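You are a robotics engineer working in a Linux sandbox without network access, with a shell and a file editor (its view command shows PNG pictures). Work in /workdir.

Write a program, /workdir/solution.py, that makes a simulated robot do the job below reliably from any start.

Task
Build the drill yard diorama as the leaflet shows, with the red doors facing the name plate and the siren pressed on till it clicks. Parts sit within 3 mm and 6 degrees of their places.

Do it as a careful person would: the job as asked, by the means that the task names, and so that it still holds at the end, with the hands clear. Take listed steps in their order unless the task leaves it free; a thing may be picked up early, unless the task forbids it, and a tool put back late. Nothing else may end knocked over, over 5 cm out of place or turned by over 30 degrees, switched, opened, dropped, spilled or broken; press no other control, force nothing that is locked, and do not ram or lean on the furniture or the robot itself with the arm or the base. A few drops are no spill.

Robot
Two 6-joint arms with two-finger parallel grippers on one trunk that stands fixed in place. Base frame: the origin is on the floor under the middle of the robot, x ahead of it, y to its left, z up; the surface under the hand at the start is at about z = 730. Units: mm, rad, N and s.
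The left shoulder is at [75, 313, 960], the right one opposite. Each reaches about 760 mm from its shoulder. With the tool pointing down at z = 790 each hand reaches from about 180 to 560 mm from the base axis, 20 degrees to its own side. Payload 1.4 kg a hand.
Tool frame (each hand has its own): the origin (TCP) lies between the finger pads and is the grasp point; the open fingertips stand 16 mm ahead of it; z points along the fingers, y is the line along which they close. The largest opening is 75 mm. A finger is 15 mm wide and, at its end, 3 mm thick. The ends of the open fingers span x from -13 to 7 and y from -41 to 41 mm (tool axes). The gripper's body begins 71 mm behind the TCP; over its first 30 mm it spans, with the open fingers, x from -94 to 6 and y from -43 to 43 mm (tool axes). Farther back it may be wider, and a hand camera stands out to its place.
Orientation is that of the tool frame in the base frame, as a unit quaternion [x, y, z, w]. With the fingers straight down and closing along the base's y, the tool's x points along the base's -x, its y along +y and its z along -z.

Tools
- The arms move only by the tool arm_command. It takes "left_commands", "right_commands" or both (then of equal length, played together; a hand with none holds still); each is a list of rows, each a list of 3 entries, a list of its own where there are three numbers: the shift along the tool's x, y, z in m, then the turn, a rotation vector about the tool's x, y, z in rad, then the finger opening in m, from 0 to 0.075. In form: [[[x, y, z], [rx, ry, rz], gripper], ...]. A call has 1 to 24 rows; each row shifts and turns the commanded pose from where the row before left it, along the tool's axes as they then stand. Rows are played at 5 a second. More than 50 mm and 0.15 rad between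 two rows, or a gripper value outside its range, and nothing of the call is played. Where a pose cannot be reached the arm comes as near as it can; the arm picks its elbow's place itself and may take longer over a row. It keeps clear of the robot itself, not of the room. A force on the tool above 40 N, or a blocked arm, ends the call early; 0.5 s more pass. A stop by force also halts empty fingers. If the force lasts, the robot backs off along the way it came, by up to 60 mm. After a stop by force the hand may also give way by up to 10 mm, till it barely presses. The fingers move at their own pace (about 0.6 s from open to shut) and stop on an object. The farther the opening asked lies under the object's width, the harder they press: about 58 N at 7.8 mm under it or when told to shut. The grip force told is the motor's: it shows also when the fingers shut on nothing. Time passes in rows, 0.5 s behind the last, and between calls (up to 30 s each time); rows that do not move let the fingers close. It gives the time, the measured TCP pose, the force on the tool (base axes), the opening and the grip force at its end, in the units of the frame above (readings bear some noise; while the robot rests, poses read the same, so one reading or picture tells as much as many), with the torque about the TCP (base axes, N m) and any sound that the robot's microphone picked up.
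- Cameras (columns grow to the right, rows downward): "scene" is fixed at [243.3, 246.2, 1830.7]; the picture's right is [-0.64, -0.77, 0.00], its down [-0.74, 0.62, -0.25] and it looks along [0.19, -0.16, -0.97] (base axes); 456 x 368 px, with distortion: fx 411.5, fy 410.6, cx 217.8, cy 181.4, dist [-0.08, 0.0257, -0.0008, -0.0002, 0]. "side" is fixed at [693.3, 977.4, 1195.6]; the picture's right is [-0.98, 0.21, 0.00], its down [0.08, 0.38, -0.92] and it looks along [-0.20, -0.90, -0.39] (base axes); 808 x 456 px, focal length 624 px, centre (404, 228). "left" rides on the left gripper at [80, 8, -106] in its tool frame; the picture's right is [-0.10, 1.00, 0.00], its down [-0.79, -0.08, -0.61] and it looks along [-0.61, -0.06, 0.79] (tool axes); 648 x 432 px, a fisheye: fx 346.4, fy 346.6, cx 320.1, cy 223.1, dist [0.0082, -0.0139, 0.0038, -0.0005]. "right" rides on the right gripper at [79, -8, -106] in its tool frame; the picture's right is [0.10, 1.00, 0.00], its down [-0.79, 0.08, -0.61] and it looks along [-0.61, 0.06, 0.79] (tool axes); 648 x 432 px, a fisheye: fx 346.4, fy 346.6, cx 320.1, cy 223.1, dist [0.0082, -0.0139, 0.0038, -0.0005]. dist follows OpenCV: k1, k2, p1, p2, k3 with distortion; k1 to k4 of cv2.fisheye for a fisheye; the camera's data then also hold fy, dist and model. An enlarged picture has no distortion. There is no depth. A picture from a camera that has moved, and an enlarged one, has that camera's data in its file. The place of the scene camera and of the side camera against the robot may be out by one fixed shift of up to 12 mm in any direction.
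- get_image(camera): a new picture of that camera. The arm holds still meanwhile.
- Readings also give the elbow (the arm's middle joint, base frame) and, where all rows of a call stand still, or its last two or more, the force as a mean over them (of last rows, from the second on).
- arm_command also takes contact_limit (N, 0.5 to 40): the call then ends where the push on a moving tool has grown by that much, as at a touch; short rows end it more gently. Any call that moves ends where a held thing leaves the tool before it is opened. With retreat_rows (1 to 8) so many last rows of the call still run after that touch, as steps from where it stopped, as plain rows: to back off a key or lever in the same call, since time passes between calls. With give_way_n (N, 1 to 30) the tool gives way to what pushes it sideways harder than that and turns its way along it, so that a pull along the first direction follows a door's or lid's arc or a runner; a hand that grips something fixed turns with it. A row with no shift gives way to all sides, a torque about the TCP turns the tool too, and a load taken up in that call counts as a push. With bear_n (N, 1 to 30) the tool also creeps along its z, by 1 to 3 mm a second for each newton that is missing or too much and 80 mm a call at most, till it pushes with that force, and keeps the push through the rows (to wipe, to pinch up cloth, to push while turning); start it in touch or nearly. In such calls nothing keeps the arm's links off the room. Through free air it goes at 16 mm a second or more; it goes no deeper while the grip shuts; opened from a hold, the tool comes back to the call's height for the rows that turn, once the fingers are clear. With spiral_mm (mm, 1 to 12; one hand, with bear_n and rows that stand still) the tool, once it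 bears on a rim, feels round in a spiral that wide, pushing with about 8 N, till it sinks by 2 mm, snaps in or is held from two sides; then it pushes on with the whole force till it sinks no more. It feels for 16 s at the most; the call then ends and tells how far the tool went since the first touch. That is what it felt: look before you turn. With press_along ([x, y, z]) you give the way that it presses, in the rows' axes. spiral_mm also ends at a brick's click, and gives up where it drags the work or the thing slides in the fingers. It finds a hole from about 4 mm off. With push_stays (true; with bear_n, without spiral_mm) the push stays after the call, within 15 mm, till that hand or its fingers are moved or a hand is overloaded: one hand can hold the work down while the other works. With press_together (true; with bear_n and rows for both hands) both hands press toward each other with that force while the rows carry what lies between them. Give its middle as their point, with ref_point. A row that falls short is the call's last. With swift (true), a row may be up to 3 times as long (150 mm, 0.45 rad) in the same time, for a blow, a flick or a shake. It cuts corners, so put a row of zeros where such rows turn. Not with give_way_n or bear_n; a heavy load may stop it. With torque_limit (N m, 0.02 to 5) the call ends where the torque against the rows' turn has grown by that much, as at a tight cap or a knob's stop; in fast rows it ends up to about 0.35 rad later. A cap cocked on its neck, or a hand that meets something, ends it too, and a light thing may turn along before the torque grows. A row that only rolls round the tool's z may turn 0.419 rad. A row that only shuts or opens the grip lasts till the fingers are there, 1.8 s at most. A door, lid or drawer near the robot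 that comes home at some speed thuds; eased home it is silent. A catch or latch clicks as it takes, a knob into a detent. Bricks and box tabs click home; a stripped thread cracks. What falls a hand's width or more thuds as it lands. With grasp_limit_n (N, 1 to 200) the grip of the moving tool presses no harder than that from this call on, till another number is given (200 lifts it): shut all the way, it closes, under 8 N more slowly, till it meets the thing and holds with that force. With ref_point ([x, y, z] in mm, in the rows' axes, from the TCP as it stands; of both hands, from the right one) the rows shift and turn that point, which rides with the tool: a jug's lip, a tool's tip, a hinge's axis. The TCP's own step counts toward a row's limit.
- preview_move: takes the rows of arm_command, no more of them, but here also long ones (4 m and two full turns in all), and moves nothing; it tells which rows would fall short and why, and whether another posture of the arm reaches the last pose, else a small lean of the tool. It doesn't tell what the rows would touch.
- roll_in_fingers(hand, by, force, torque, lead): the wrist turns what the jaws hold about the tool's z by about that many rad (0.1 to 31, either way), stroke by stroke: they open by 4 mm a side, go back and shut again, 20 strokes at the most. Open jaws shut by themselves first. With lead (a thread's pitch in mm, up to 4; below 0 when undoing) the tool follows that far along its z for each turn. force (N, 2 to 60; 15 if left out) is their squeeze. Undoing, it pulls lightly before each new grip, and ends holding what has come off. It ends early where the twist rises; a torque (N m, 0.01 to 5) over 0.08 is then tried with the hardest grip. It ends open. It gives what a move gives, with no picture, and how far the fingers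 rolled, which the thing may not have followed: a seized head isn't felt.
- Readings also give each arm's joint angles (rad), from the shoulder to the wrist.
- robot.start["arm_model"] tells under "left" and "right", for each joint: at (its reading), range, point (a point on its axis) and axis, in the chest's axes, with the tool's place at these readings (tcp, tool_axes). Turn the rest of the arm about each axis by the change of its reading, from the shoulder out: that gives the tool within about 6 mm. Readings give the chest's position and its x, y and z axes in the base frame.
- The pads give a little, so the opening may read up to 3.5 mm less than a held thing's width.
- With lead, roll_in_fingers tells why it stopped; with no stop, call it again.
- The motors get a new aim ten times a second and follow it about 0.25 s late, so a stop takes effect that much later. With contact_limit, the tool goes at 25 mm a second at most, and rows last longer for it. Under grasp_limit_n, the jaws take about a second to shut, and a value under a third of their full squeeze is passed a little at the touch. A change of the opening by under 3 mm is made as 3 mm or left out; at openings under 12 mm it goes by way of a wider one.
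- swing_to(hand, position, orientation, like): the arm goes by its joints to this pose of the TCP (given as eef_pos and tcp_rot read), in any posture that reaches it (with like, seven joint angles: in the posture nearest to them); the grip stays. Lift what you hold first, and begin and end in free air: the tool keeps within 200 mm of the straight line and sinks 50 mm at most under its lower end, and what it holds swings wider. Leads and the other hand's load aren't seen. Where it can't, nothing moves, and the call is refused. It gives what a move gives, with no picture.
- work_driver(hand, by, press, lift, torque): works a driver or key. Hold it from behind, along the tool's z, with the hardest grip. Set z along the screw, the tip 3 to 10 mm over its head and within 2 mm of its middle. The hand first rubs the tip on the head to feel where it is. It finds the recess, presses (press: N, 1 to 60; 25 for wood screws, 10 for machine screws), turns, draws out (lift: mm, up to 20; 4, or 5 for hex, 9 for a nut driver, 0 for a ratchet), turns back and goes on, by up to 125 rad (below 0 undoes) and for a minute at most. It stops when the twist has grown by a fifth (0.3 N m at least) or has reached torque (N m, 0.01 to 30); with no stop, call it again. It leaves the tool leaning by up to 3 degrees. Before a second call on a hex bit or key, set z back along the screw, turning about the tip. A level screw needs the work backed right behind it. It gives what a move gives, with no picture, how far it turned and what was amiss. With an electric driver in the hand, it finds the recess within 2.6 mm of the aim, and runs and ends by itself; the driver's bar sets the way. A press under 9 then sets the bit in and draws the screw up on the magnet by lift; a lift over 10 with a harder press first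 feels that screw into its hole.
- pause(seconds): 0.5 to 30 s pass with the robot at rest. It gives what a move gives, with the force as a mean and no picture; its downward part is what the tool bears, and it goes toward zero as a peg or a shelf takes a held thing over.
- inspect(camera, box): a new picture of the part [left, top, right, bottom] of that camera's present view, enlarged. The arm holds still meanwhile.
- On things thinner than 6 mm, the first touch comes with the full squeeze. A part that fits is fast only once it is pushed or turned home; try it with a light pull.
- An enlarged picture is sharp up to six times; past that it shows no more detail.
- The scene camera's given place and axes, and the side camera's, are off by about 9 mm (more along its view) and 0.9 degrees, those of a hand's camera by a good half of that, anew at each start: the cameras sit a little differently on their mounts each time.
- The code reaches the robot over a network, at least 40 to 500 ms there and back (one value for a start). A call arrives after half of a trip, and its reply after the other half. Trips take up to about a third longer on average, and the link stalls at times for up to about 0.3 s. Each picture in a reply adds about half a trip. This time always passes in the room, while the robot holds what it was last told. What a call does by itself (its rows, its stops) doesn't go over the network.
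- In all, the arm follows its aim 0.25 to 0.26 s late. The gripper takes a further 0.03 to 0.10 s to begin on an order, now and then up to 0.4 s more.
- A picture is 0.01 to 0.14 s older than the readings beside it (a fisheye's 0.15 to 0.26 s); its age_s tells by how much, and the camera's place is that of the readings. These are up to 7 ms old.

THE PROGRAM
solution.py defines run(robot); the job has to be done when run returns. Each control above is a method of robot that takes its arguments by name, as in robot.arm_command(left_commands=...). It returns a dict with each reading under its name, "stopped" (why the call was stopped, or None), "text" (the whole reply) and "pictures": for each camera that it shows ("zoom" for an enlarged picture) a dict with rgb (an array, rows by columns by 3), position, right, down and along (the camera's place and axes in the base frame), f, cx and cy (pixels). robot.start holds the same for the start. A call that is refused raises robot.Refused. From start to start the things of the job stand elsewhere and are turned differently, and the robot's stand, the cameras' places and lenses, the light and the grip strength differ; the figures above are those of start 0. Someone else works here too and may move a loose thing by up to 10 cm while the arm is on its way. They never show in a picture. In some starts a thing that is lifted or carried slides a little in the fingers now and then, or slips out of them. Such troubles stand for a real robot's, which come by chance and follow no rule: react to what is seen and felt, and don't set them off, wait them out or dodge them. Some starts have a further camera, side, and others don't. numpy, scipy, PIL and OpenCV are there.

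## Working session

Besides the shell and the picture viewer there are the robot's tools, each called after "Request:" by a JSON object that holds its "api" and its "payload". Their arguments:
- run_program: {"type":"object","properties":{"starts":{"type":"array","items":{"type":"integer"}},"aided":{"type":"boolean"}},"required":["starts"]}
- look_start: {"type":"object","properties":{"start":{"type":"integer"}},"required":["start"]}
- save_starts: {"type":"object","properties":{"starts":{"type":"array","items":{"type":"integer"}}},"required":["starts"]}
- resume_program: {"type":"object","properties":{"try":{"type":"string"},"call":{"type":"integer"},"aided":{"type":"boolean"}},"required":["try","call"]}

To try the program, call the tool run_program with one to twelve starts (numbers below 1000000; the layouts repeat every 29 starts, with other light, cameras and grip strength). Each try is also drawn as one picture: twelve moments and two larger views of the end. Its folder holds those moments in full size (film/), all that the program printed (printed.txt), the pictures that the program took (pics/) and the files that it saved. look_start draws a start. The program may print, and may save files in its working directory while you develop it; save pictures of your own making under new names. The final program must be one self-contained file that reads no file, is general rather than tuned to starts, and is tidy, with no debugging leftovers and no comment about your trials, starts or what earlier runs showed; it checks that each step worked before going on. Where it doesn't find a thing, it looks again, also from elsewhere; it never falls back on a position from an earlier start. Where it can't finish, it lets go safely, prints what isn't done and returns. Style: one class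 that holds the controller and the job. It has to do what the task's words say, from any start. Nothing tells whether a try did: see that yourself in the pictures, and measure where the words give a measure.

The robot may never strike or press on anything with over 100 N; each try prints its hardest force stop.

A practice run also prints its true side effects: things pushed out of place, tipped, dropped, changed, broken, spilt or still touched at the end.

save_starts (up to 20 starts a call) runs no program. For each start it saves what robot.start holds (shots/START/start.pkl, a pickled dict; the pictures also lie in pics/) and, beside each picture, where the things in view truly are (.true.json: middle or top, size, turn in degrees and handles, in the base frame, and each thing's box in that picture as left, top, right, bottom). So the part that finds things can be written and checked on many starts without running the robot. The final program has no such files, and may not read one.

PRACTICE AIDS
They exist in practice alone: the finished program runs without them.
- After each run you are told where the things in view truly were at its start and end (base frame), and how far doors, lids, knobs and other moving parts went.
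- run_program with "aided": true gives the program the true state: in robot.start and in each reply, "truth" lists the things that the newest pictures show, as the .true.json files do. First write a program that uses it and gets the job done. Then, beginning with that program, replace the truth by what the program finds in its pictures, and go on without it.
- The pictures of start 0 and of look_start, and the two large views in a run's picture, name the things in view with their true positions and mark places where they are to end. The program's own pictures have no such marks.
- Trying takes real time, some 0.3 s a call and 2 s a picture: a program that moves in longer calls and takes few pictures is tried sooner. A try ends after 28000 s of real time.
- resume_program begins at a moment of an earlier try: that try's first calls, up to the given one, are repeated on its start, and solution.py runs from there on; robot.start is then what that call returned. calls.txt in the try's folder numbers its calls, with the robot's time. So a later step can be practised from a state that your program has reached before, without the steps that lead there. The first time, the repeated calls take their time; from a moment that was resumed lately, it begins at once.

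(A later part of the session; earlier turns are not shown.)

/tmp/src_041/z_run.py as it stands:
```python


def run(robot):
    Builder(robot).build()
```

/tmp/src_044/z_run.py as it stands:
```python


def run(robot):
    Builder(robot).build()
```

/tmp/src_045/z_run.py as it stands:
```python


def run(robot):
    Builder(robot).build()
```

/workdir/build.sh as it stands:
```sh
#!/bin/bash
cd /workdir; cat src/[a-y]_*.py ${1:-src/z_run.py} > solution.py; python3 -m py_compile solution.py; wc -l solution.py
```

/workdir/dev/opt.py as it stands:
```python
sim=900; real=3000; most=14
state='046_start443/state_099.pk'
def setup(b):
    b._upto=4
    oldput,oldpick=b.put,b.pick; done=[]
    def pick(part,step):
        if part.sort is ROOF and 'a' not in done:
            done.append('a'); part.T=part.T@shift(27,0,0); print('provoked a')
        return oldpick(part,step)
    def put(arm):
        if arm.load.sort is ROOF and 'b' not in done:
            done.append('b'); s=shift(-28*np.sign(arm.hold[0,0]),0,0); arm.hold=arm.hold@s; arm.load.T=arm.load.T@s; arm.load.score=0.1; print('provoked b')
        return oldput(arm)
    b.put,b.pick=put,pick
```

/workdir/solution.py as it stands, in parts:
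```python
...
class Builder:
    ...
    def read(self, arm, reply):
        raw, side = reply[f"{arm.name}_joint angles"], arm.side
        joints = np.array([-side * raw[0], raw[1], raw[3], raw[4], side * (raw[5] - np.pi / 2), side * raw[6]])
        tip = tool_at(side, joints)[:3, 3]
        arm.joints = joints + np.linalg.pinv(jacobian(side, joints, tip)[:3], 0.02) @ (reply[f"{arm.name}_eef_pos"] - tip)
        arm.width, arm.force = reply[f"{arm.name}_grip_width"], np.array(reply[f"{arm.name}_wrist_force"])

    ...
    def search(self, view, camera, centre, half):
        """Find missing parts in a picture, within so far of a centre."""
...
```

```bash
cd /workdir; grep -v "miss \[\| F \[" runs/047_start443/trace.txt | cut -c1-150 | awk '/SEATED roof/{print; exit} {print}' | grep -v "see right\|load 0" | head -70
```

```text
 99   180  pick roof roof
 99   180   plan_pick roof roof 
 99   180     -> right at [ 461.8 -191.3  737.6] pinch [-16.   0.   8.] tilt 7 
101   185   plan_pick roof roof 
101   185     -> right at [ 461.7 -218.3  736.9] pinch [16. -0.  8.] tilt 7 
109   204   grip 0 -> 57.7
111   205  put right
111   205   plan_put right 
111   205     -> pump house [484.6 -31.3 799.2] tilt 8
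116   219   plan_put right 
116   219     -> pump house [484.6 -31.4 799. ] tilt 19
118   222   aim right 
124   230   lower right 
126   233      misfit [-0.6 -0.7  4.8] 0.3d
128   236      misfit [-0.2 -0.8  5.2] 0.7d
130   239      misfit [ 0.1 -0.5  5.4] 0.8d
130   239   aim right 
134   244   lower right 
136   247      misfit [-0.2  0.6  5.9] 0.5d
138   250      misfit [0.3 0.6 5.8] 0.7d
140   253      misfit [0.7 0.6 7.4] 1.6d
140   253   aim right 
144   258   lower right 
146   261      misfit [-0.5 -0.3  7.2] 1.3d
148   264      misfit [-0.6 -0.1  7.6] 0.7d
150   268      misfit [-0.1 -0.3  6.6] 1.9d
150   268   !! RuntimeError('the roof does not go into its place')
150   268  withdraw left
150   268  withdraw right
151   270  put right
151   270   plan_put right 
151   270     -> pump house [484.5 -31.4 798.9] tilt 20
153   272   aim right 
155   275   lower right 
157   278      misfit [-0.7  1.   6.1] 0.9d
159   281      misfit [-0.3  1.   4.7] 1.8d
161   284      misfit [-0.   0.9  5.2] 1.0d
161   284   aim right 
165   290   lower right 
167   292      misfit [-0.3  0.2 10.5] 0.7d
169   296      misfit [-0.5  0.   5.2] 0.9d
171   299      misfit [-0.5  0.1  5.9] 1.6d
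171   299   aim right 
177   307   lower right 
179   310      misfit [0.8 0.5 7.2] 1.7d
181   313      misfit [1.  0.5 8. ] 0.9d
183   316      misfit [1.2 0.3 4.8] 3.2d
183   316   aim right 
187   322   lower right 
189   325      misfit [1.  0.1 8.5] 0.7d
191   328      misfit [0.7 0.3 3. ] 0.8d
191   328   release right pump house
193   332    grip 75 -> 74.5
195   334    misfit [  0.6 -25.    1.7] 8.8d
195   334  pick roof roof
195   334   plan_pick roof roof 
195   334     -> right at [485.  -56.5 800.5] pinch [-16.   0.   8.] tilt 24 
197   338     misfit [  0.3 -25.2   2. ] 8.4d
200   345   grip 0 -> 57.7
202   347  put right
202   347   plan_put right 
202   347     -> pump house [484.4 -31.7 798.8] tilt 15
204   350   aim right 
208   355   lower right 
210   358      misfit [ 1.6  0.7 10.3] 0.3d
212   362      misfit [-0.1  0.1  0.5] 0.5d
212   362   release right pump house
214   366    grip 75 -> 74.5
216   368    misfit [-0.1  0.4  0. ] 0.6d
216   368  SEATED roof
```

```bash
cd /workdir; echo 'sim=1900; real=7000; most=14' > dev/opt.py; ./build.sh; cp solution.py dev/cand_048.py; rm -rf /tmp/src_048; cp -r src /tmp/src_048; python3 - <<'E'
import ast,re,collections
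s=open('/workdir/solution.py').read(); t=ast.parse(s)
print('classes',[n.name for n in ast.walk(t) if isinstance(n,ast.ClassDef)])
words=collections.Counter(re.findall(r'[A-Za-z_]\w*',s))
names=[n.name for n in ast.walk(t) if isinstance(n,ast.FunctionDef)]+[x.id for n in t.body if isinstance(n,ast.Assign) for x in ast.walk(n) if isinstance(x,ast.Name) and isinstance(x.ctx,ast.Store)]
print('unused',[n for n in names if words[n]<2]); print('longest line',max(map(len,s.split('\n'))))
print([l for l in s.split('\n') if re.search(r'open\(|pickle|truth|imwrite|/workdir|start \d|trial',l)])
E
```

```text
2101 solution.py
classes ['Builder']
unused ['run', '__init__']
longest line 132
[]
```

Request:
{"api": "run_program", "payload": {"starts": [452,453,454,455,456,457,458,459,460,461,462,472]}}

```text
start 452: the program ran to its end; ended at 549 s after 413 calls; force stops 0; side effects: none; picture: runs/048_start452/film.png
truly, at the start (base frame, mm): tower ground storey middle [289.0, 266.0, 766.0], turned 55.0 degrees; tower window storey middle [619.0, 105.0, 768.0], turned 26.0 degrees; tower window storey middle [532.0, 306.0, 768.0], turned 75.0 degrees; tower roof deck middle [298.0, 54.0, 754.0], turned 99.0 degrees; model pump house middle [631.0, -201.0, 766.0], turned 113.0 degrees; pump house roof middle [469.0, -183.0, 752.0], turned -90.0 degrees; model water butt middle [359.0, -233.0, 758.0], turned 126.0 degrees; model lantern post middle [492.0, -267.0, 787.0], turned -90.0 degrees; model lantern post middle [552.0, -267.0, 787.0], turned -90.0 degrees; model siren middle [352.0, -168.0, 748.0], turned 26.0 degrees; diorama base middle [462.0, 53.0, 750.0], turned -90.0 degrees; diorama project board middle [462.0, 53.0, 739.0],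 turned -90.0 degrees
truly, at the end (base frame, mm): tower ground storey middle [486.0, 125.0, 782.0], turned -90.0 degrees; tower window storey middle [486.0, 125.0, 832.0], turned 0.0 degrees; tower window storey middle [486.0, 125.0, 882.0], turned 90.0 degrees; tower roof deck middle [486.0, 124.0, 918.0], turned 180.0 degrees; model pump house middle [488.0, 25.0, 781.0], turned -90.0 degrees; pump house roof middle [488.0, 26.0, 814.0], turned -90.0 degrees; model water butt middle [496.0, -51.0, 772.0], turned -98.0 degrees; model lantern post middle [416.0, 161.0, 792.0], turned -90.0 degrees; model lantern post middle [416.0, -55.0, 792.0], turned 150.0 degrees; model siren middle [486.0, 124.0, 936.0], turned 73.0 degrees
Setback: the pump house does not go into its place
The diorama is built.

start 453: the program ran to its end; ended at 574 s after 367 calls; force stops 0; side effects: none; picture: runs/048_start453/film.png
truly, at the start (base frame, mm): tower ground storey middle [257.0, 306.0, 768.0], turned 35.0 degrees; tower window storey middle [547.0, 138.0, 768.0], turned -63.0 degrees; tower window storey middle [494.0, 458.0, 768.0], turned -50.0 degrees; tower roof deck middle [352.0, 474.0, 754.0], turned 101.0 degrees; model pump house middle [608.0, -171.0, 763.0], turned -155.0 degrees; pump house roof middle [417.0, -112.0, 752.0], turned -90.0 degrees; model water butt middle [289.0, -222.0, 758.0], turned 88.0 degrees; model lantern post middle [442.0, -217.0, 787.0], turned -90.0 degrees; model lantern post middle [502.0, -217.0, 787.0], turned -90.0 degrees; model siren middle [264.0, 21.0, 748.0], turned -63.0 degrees; diorama base middle [412.0, 103.0, 750.0], turned -90.0 degrees; diorama project board middle [412.0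, 103.0, 739.0], turned -90.0 degrees; diorama leaflet middle [737.0, 151.0, 863.0], turned -78.0 degrees
truly, at the end (base frame, mm): tower ground storey middle [436.0, 175.0, 782.0], turned -90.0 degrees; tower window storey middle [437.0, 175.0, 832.0], turned -90.0 degrees; tower window storey middle [436.0, 174.0, 882.0], turned 90.0 degrees; tower roof deck middle [436.0, 174.0, 918.0], turned 180.0 degrees; model pump house middle [438.0, 76.0, 781.0], turned -90.0 degrees; pump house roof middle [439.0, 76.0, 814.0], turned -90.0 degrees; model water butt middle [446.0, -1.0, 772.0], turned 11.0 degrees; model lantern post middle [366.0, 211.0, 792.0], turned 165.0 degrees; model lantern post middle [366.0, -5.0, 792.0], turned -60.0 degrees; model siren middle [436.0, 174.0, 936.0], turned -47.0 degrees; diorama base middle [412.0, 103.0, 750.0], turned -90.0 degrees
The diorama is built.

start 454: the program ran to its end; ended at 609 s after 371 calls; force stops 0; side effects: none; picture: runs/048_start454/film.png
truly, at the start (base frame, mm): tower ground storey middle [276.0, 106.0, 768.0], turned 87.0 degrees; tower window storey middle [550.0, 117.0, 768.0], turned -64.0 degrees; tower window storey middle [568.0, 317.0, 768.0], turned 15.0 degrees; tower roof deck middle [324.0, 344.0, 754.0], turned 93.0 degrees; model pump house middle [496.0, -349.0, 764.0], turned -100.0 degrees; pump house roof middle [444.0, -186.0, 752.0], turned -176.0 degrees; model water butt middle [269.0, -277.0, 758.0], turned 32.0 degrees; model lantern post middle [442.0, -267.0, 787.0], turned -90.0 degrees; model lantern post middle [502.0, -267.0, 787.0], turned -90.0 degrees; model siren middle [280.0, -80.0, 748.0], turned 136.0 degrees; diorama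 base middle [412.0, 53.0, 750.0], turned -90.0 degrees; diorama project board middle [412.0, 53.0, 739.0], turned -90.0 degrees
truly, at the end (base frame, mm): tower ground storey middle [436.0, 125.0, 782.0], turned -90.0 degrees; tower window storey middle [436.0, 125.0, 832.0], turned -90.0 degrees; tower window storey middle [436.0, 125.0, 882.0], turned 90.0 degrees; tower roof deck middle [436.0, 125.0, 918.0], turned -90.0 degrees; model pump house middle [438.0, 25.0, 781.0], turned -90.0 degrees; pump house roof middle [437.0, 24.0, 814.0], turned -90.0 degrees; model water butt middle [446.0, -51.0, 772.0], turned -46.0 degrees; model lantern post middle [366.0, 161.0, 792.0], turned -118.0 degrees; model lantern post middle [366.0, -55.0, 792.0], turned 150.0 degrees; model siren middle [436.0, 125.0, 936.0], turned 45.0 degrees; diorama base middle [412.0, 53.0, 750.0], turned -90.0 degrees; diorama project board middle [412.0, 53.0, 739.0], turned -90.0 degrees
Setback: the left arm was stopped: stopped in row 7 (left hand): the held thing left the tool; the commanded pose is now the measured one
The diorama is built.

start 455: the program ran to its end; ended at 500 s after 335 calls; force stops 0; side effects: none; picture: runs/048_start455/film.png
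truly, at the start (base frame, mm): tower ground storey middle [386.0, 179.0, 768.0], turned -2.0 degrees; tower window storey middle [594.0, 118.0, 768.0], turned 115.0 degrees; tower window storey middle [604.0, 288.0, 768.0], turned 5.0 degrees; tower roof deck middle [325.0, 3.0, 754.0], turned -175.0 degrees; model pump house middle [639.0, -31.0, 764.0], turned 89.0 degrees; pump house roof middle [298.0, -184.0, 752.0], turned 154.0 degrees; model water butt middle [337.0, -305.0, 758.0], turned -119.0 degrees; model lantern post middle [492.0, -317.0, 787.0], turned -90.0 degrees; model lantern post middle [552.0, -317.0, 787.0], turned -90.0 degrees; model siren middle [308.0, -92.0, 748.0], turned -145.0 degrees
truly, at the end (base frame, mm): tower ground storey middle [486.0, 75.0, 782.0], turned -90.0 degrees; tower window storey middle [486.0, 74.0, 832.0], turned 90.0 degrees; tower window storey middle [486.0, 74.0, 882.0], turned 0.0 degrees; tower roof deck middle [486.0, 74.0, 918.0], turned -90.0 degrees; model pump house middle [488.0, -25.0, 781.0], turned -90.0 degrees; pump house roof middle [487.0, -25.0, 814.0], turned 90.0 degrees; model water butt middle [496.0, -101.0, 772.0], turned 179.0 degrees; model lantern post middle [416.0, 111.0, 792.0], turned -31.0 degrees; model lantern post middle [416.0, -105.0, 793.0], turned 131.0 degrees; model siren middle [486.0, 74.0, 936.0], turned -131.0 degrees; diorama base middle [462.0, 3.0, 750.0], turned -90.0 degrees; diorama project board middle [462.0, 3.0, 739.0], turned -90.0 degrees
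Setback: the pump house is not where it was
The diorama is built.

start 456: the program ran to its end; ended at 589 s after 445 calls; force stops 0; side effects: none; picture: runs/048_start456/film.png
truly, at the start (base frame, mm): tower ground storey middle [332.0, 129.0, 768.0], turned 115.0 degrees; tower window storey middle [650.0, -16.0, 764.0], turned -7.0 degrees; tower window storey middle [579.0, 392.0, 768.0], turned -147.0 degrees; tower roof deck middle [360.0, 307.0, 754.0], turned -46.0 degrees; model pump house middle [607.0, -135.0, 767.0], turned 115.0 degrees; pump house roof middle [330.0, -84.0, 752.0], turned 72.0 degrees; model water butt middle [390.0, -326.0, 758.0], turned -111.0 degrees; model lantern post middle [492.0, -267.0, 787.0], turned -90.0 degrees; model lantern post middle [552.0, -267.0, 787.0], turned -90.0 degrees; model siren middle [288.0, -172.0, 739.0], turned -140.0 degrees; diorama base middle [462.0, 53.0, 750.0], turned -90.0 degrees; diorama project board middle [462.0, 53.0, 739.0], turned -90.0 degrees
truly, at the end (base frame, mm): tower ground storey middle [486.0, 125.0, 782.0], turned -90.0 degrees; tower window storey middle [486.0, 124.0, 832.0], turned -90.0 degrees; tower window storey middle [486.0, 124.0, 882.0], turned 180.0 degrees; tower roof deck middle [486.0, 124.0, 918.0], turned 90.0 degrees; model pump house middle [488.0, 26.0, 781.0], turned -90.0 degrees; pump house roof middle [488.0, 25.0, 814.0], turned 90.0 degrees; model water butt middle [496.0, -51.0, 772.0], turned -50.0 degrees; model lantern post middle [416.0, 161.0, 792.0], turned -90.0 degrees; model lantern post middle [416.0, -55.0, 792.0], turned -59.0 degrees; model siren middle [486.0, 124.0, 936.0], turned -22.0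 degrees
Setback: the left arm was stopped: stopped in row 9 (left hand): the held thing left the tool; the commanded pose is now the measured one
Setback: the fingers do not get round the lantern post
The diorama is built.

start 457: the program ran to its end; ended at 541 s after 328 calls; force stops 0; side effects: none; picture: runs/048_start457/film.png
truly, at the start (base frame, mm): tower ground storey middle [268.0, 178.0, 768.0], turned -94.0 degrees; tower window storey middle [536.0, -21.0, 768.0], turned -153.0 degrees; tower window storey middle [537.0, 129.0, 768.0], turned 155.0 degrees; tower roof deck middle [253.0, 26.0, 754.0], turned 62.0 degrees; model pump house middle [556.0, -183.0, 767.0], turned -92.0 degrees; pump house roof middle [417.0, -212.0, 752.0], turned -90.0 degrees; model water butt middle [355.0, -266.0, 758.0], turned 115.0 degrees; model lantern post middle [442.0, -317.0, 787.0], turned -90.0 degrees; model lantern post middle [502.0, -317.0, 787.0], turned -90.0 degrees; model siren middle [312.0, -121.0, 748.0], turned -37.0 degrees; diorama base middle [412.0, 3.0, 750.0], turned -90.0 degrees; diorama project board middle [412.0, 3.0, 739.0], turned -90.0 degrees
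truly, at the end (base frame, mm): tower ground storey middle [436.0, 75.0, 782.0], turned -90.0 degrees; tower window storey middle [437.0, 74.0, 882.0], turned -180.0 degrees; tower window storey middle [437.0, 75.0, 832.0], turned -179.0 degrees; tower roof deck middle [437.0, 74.0, 918.0], turned 90.0 degrees; model pump house middle [438.0, -25.0, 781.0], turned -90.0 degrees; pump house roof middle [439.0, -25.0, 814.0], turned -90.0 degrees; model water butt middle [446.0, -101.0, 772.0], turned 69.0 degrees; model lantern post middle [366.0, 111.0, 792.0], turned -135.0 degrees; model lantern post middle [366.0, -105.0, 792.0], turned 150.0 degrees; model siren middle [437.0, 74.0, 936.0], turned -110.0 degrees; diorama base middle [412.0, 3.0, 750.0], turned -90.0 degrees; diorama project board middle [412.0, 3.0, 739.0], turned -90.0 degrees
The diorama is built.

start 458: the program ran to its end; ended at 399 s after 296 calls; force stops 0; side effects: none; picture: runs/048_start458/film.png
truly, at the start (base frame, mm): tower ground storey middle [281.0, 180.0, 768.0], turned -93.0 degrees; tower window storey middle [521.0, 287.0, 768.0], turned 156.0 degrees; tower window storey middle [475.0, 397.0, 768.0], turned 23.0 degrees; tower roof deck middle [274.0, 347.0, 754.0], turned -113.0 degrees; model pump house middle [544.0, -178.0, 767.0], turned -157.0 degrees; pump house roof middle [337.0, -138.0, 752.0], turned 159.0 degrees; model water butt middle [310.0, -245.0, 758.0], turned -81.0 degrees; model lantern post middle [442.0, -267.0, 787.0], turned -90.0 degrees; model lantern post middle [502.0, -267.0, 787.0], turned -90.0 degrees; model siren middle [253.0, -121.0, 748.0], turned 166.0 degrees; diorama base middle [412.0, 53.0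, 750.0], turned -90.0 degrees; diorama project board middle [412.0, 53.0, 739.0], turned -90.0 degrees
truly, at the end (base frame, mm): tower ground storey middle [436.0, 125.0, 782.0], turned -91.0 degrees; tower window storey middle [436.0, 125.0, 832.0], turned -1.0 degrees; tower window storey middle [436.0, 124.0, 882.0], turned 89.0 degrees; tower roof deck middle [436.0, 124.0, 918.0], turned -91.0 degrees; model pump house middle [438.0, 25.0, 781.0], turned -90.0 degrees; pump house roof middle [437.0, 25.0, 814.0], turned -90.0 degrees; model water butt middle [446.0, -51.0, 772.0], turned -137.0 degrees; model lantern post middle [366.0, 161.0, 792.0], turned -28.0 degrees; model lantern post middle [366.0, -55.0, 792.0], turned 136.0 degrees; model siren middle [436.0, 124.0, 936.0], turned -137.0 degrees; diorama base middle [412.0, 53.0, 750.0], turned -90.0 degrees; diorama project board middle [412.0, 53.0, 739.0], turned -90.0 degrees
The diorama is built.

start 459: the program ran to its end; ended at 442 s after 311 calls; force stops 0; side effects: none; picture: runs/048_start459/film.png
truly, at the start (base frame, mm): tower ground storey middle [289.0, 97.0, 768.0], turned -63.0 degrees; tower window storey middle [552.0, 274.0, 768.0], turned -70.0 degrees; tower window storey middle [493.0, 451.0, 765.0], turned 30.0 degrees; tower roof deck middle [288.0, 279.0, 754.0], turned 178.0 degrees; model pump house middle [544.0, -100.0, 767.0], turned -84.0 degrees; pump house roof middle [297.0, -131.0, 752.0], turned 12.0 degrees; model water butt middle [311.0, -218.0, 758.0], turned -176.0 degrees; model lantern post middle [442.0, -267.0, 787.0], turned -90.0 degrees; model lantern post middle [502.0, -267.0, 787.0], turned -90.0 degrees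; model siren middle [286.0, -28.0, 748.0], turned -55.0 degrees; diorama base middle [412.0, 53.0, 750.0], turned -90.0 degrees; diorama project board middle [412.0, 53.0, 739.0], turned -90.0 degrees
truly, at the end (base frame, mm): tower ground storey middle [436.0, 125.0, 782.0], turned -90.0 degrees; tower window storey middle [435.0, 124.0, 832.0], turned -90.0 degrees; tower window storey middle [435.0, 124.0, 882.0], turned -90.0 degrees; tower roof deck middle [435.0, 124.0, 918.0], turned 90.0 degrees; model pump house middle [438.0, 25.0, 781.0], turned -90.0 degrees; pump house roof middle [438.0, 26.0, 814.0], turned 90.0 degrees; model water butt middle [446.0, -51.0, 772.0], turned 123.0 degrees; model lantern post middle [366.0, 161.0, 792.0], turned -27.0 degrees; model lantern post middle [366.0, -55.0, 792.0], turned 133.0 degrees; model siren middle [435.0, 124.0, 936.0], turned -132.0 degrees; diorama base middle [412.0, 53.0, 750.0], turned -90.0 degrees
The diorama is built.

start 460: the program ran to its end; ended at 478 s after 367 calls; force stops 0; side effects: none; picture: runs/048_start460/film.png
truly, at the start (base frame, mm): tower ground storey middle [333.0, 312.0, 768.0], turned 25.0 degrees; tower window storey middle [634.0, 278.0, 766.0], turned -125.0 degrees; tower window storey middle [473.0, 303.0, 768.0], turned 151.0 degrees; tower roof deck middle [355.0, 471.0, 754.0], turned 63.0 degrees; model pump house middle [440.0, -296.0, 764.0], turned -158.0 degrees; pump house roof middle [464.0, -95.0, 752.0], turned 84.0 degrees; model water butt middle [399.0, -160.0, 758.0], turned 85.0 degrees; model lantern post middle [492.0, -217.0, 787.0], turned -90.0 degrees; model lantern post middle [552.0, -217.0,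 787.0], turned -90.0 degrees; model siren middle [349.0, -103.0, 748.0], turned 115.0 degrees; diorama base middle [462.0, 103.0, 750.0], turned -90.0 degrees; diorama project board middle [462.0, 103.0, 739.0], turned -90.0 degrees
truly, at the end (base frame, mm): tower ground storey middle [486.0, 175.0, 782.0], turned -90.0 degrees; tower window storey middle [486.0, 175.0, 882.0], turned -90.0 degrees; tower window storey middle [486.0, 175.0, 832.0], turned 0.0 degrees; tower roof deck middle [486.0, 176.0, 918.0], turned -180.0 degrees; model pump house middle [488.0, 75.0, 781.0], turned -90.0 degrees; pump house roof middle [489.0, 75.0, 814.0], turned 90.0 degrees; model water butt middle [496.0, -1.0, 772.0], turned -4.0 degrees; model lantern post middle [416.0, 211.0, 792.0], turned -103.0 degrees; model lantern post middle [416.0, -5.0, 792.0], turned 146.0 degrees; model siren middle [486.0, 176.0, 936.0], turned 57.0 degrees
The diorama is built.

start 461: the program ran to its end; ended at 418 s after 325 calls; force stops 0; side effects: none; picture: runs/048_start461/film.png
truly, at the start (base frame, mm): tower ground storey middle [289.0, 288.0, 766.0], turned -93.0 degrees; tower window storey middle [541.0, 506.0, 765.0], turned -150.0 degrees; tower window storey middle [580.0, 103.0, 768.0], turned 18.0 degrees; tower roof deck middle [386.0, 447.0, 754.0], turned 76.0 degrees; model pump house middle [630.0, -166.0, 766.0], turned -113.0 degrees; pump house roof middle [459.0, -134.0, 752.0], turned 151.0 degrees; model water butt middle [308.0, -200.0, 758.0], turned 179.0 degrees; model lantern post middle [492.0, -217.0, 787.0], turned -90.0 degrees; model lantern post middle [552.0, -217.0, 787.0], turned -90.0 degrees; model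 siren middle [310.0, -64.0, 748.0], turned 34.0 degrees; diorama base middle [462.0, 103.0, 750.0], turned -90.0 degrees; diorama project board middle [462.0, 103.0, 739.0], turned -90.0 degrees
truly, at the end (base frame, mm): tower ground storey middle [486.0, 175.0, 782.0], turned -90.0 degrees; tower window storey middle [486.0, 175.0, 882.0], turned -179.0 degrees; tower window storey middle [486.0, 175.0, 832.0], turned 0.0 degrees; tower roof deck middle [487.0, 175.0, 918.0], turned 91.0 degrees; model pump house middle [488.0, 75.0, 781.0], turned -90.0 degrees; pump house roof middle [489.0, 75.0, 814.0], turned 90.0 degrees; model water butt middle [496.0, -1.0, 772.0], turned -31.0 degrees; model lantern post middle [416.0, 211.0, 792.0], turned -45.0 degrees; model lantern post middle [416.0, -5.0, 793.0], turned -59.0 degrees; model siren middle [487.0, 175.0, 936.0], turned -42.0 degrees
Setback: the window storey is not between the fingers
The diorama is built.

start 462: the program ran to its end; ended at 493 s after 338 calls; force stops 0; side effects: none; picture: runs/048_start462/film.png
truly, at the start (base frame, mm): tower ground storey middle [385.0, 306.0, 768.0], turned -18.0 degrees; tower window storey middle [528.0, 325.0, 768.0], turned 130.0 degrees; tower window storey middle [440.0, 439.0, 768.0], turned 3.0 degrees; tower roof deck middle [295.0, 388.0, 754.0], turned 149.0 degrees; model pump house middle [566.0, -297.0, 764.0], turned 73.0 degrees; pump house roof middle [261.0, -139.0, 752.0], turned -147.0 degrees; model water butt middle [355.0, -156.0, 758.0], turned -70.0 degrees; model lantern post middle [442.0, -217.0, 787.0], turned -90.0 degrees; model lantern post middle [502.0, -217.0, 787.0], turned -90.0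 degrees; model siren middle [343.0, -53.0, 748.0], turned 68.0 degrees; diorama base middle [412.0, 103.0, 750.0], turned -90.0 degrees; diorama project board middle [412.0, 103.0, 739.0], turned -90.0 degrees
truly, at the end (base frame, mm): tower ground storey middle [436.0, 175.0, 782.0], turned -90.0 degrees; tower window storey middle [436.0, 175.0, 832.0], turned 0.0 degrees; tower window storey middle [436.0, 174.0, 882.0], turned 90.0 degrees; tower roof deck middle [436.0, 174.0, 918.0], turned 180.0 degrees; model pump house middle [438.0, 75.0, 781.0], turned -90.0 degrees; pump house roof middle [439.0, 76.0, 814.0], turned -90.0 degrees; model water butt middle [446.0, -1.0, 772.0], turned 40.0 degrees; model lantern post middle [366.0, 211.0, 792.0], turned -29.0 degrees; model lantern post middle [366.0, -5.0, 792.0], turned -60.0 degrees; model siren middle [436.0, 174.0, 936.0], turned 84.0 degrees; diorama base middle [412.0, 103.0, 750.0], turned -90.0 degrees
The diorama is built.

start 472: the program ran to its end; ended at 480 s after 366 calls; force stops 0; side effects: none; picture: runs/048_start472/film.png
truly, at the start (base frame, mm): tower ground storey middle [333.0, 28.0, 768.0], turned 72.0 degrees; tower window storey middle [583.0, 344.0, 768.0], turned 89.0 degrees; tower window storey middle [435.0, 408.0, 765.0], turned 41.0 degrees; tower roof deck middle [333.0, 323.0, 754.0], turned -73.0 degrees; model pump house middle [616.0, -29.0, 767.0], turned -90.0 degrees; pump house roof middle [467.0, -212.0, 752.0], turned -90.0 degrees; model water butt middle [422.0, -408.0, 744.0], turned 6.0 degrees; model lantern post middle [492.0, -317.0, 787.0], turned -90.0 degrees; model lantern post middle [552.0, -317.0,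 787.0], turned -90.0 degrees; model siren middle [323.0, -114.0, 748.0], turned 32.0 degrees
truly, at the end (base frame, mm): tower ground storey middle [486.0, 75.0, 782.0], turned -90.0 degrees; tower window storey middle [486.0, 74.0, 832.0], turned 0.0 degrees; tower window storey middle [486.0, 74.0, 882.0], turned 90.0 degrees; tower roof deck middle [486.0, 74.0, 918.0], turned -90.0 degrees; model pump house middle [488.0, -25.0, 781.0], turned -90.0 degrees; pump house roof middle [488.0, -26.0, 814.0], turned 90.0 degrees; model water butt middle [496.0, -101.0, 772.0], turned 31.0 degrees; model lantern post middle [416.0, 111.0, 792.0], turned -31.0 degrees; model lantern post middle [416.0, -105.0, 792.0], turned 118.0 degrees; model siren middle [486.0, 74.0, 936.0], turned 91.0 degrees; diorama base middle [462.0, 3.0, 750.0], turned -90.0 degrees; diorama project board middle [462.0, 3.0, 739.0], turned -90.0 degrees
Setback: the window storey is not where it was
The diorama is built.
```

View /workdir/runs/048_start472/film.png

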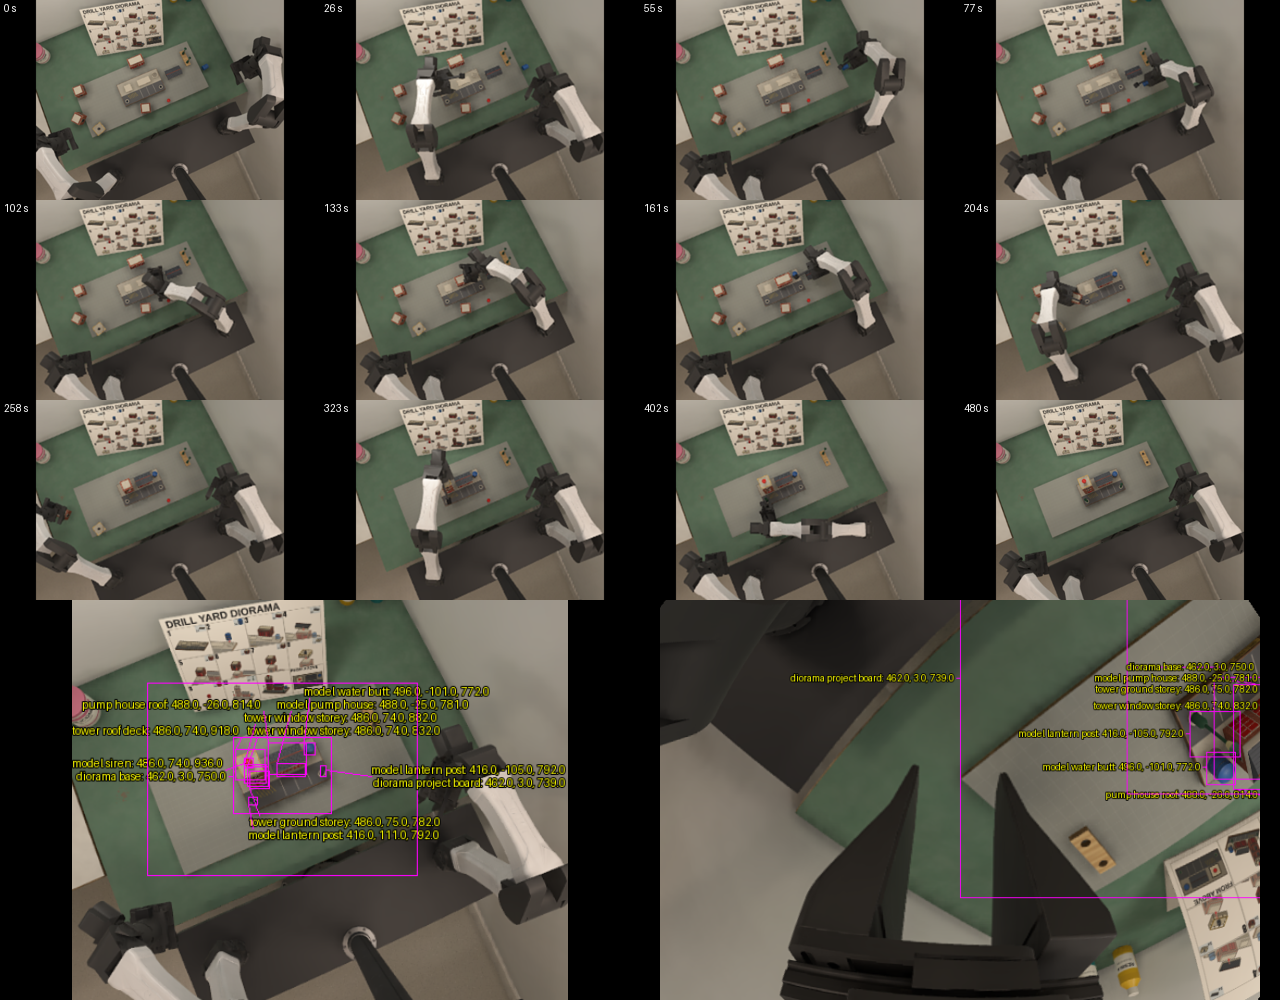

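```bash
cd /workdir; cp solution.py dev/good_048.py; cmp solution.py runs/048_start472/solution.py && echo "same file as tried"
```

```text
same file as tried
```

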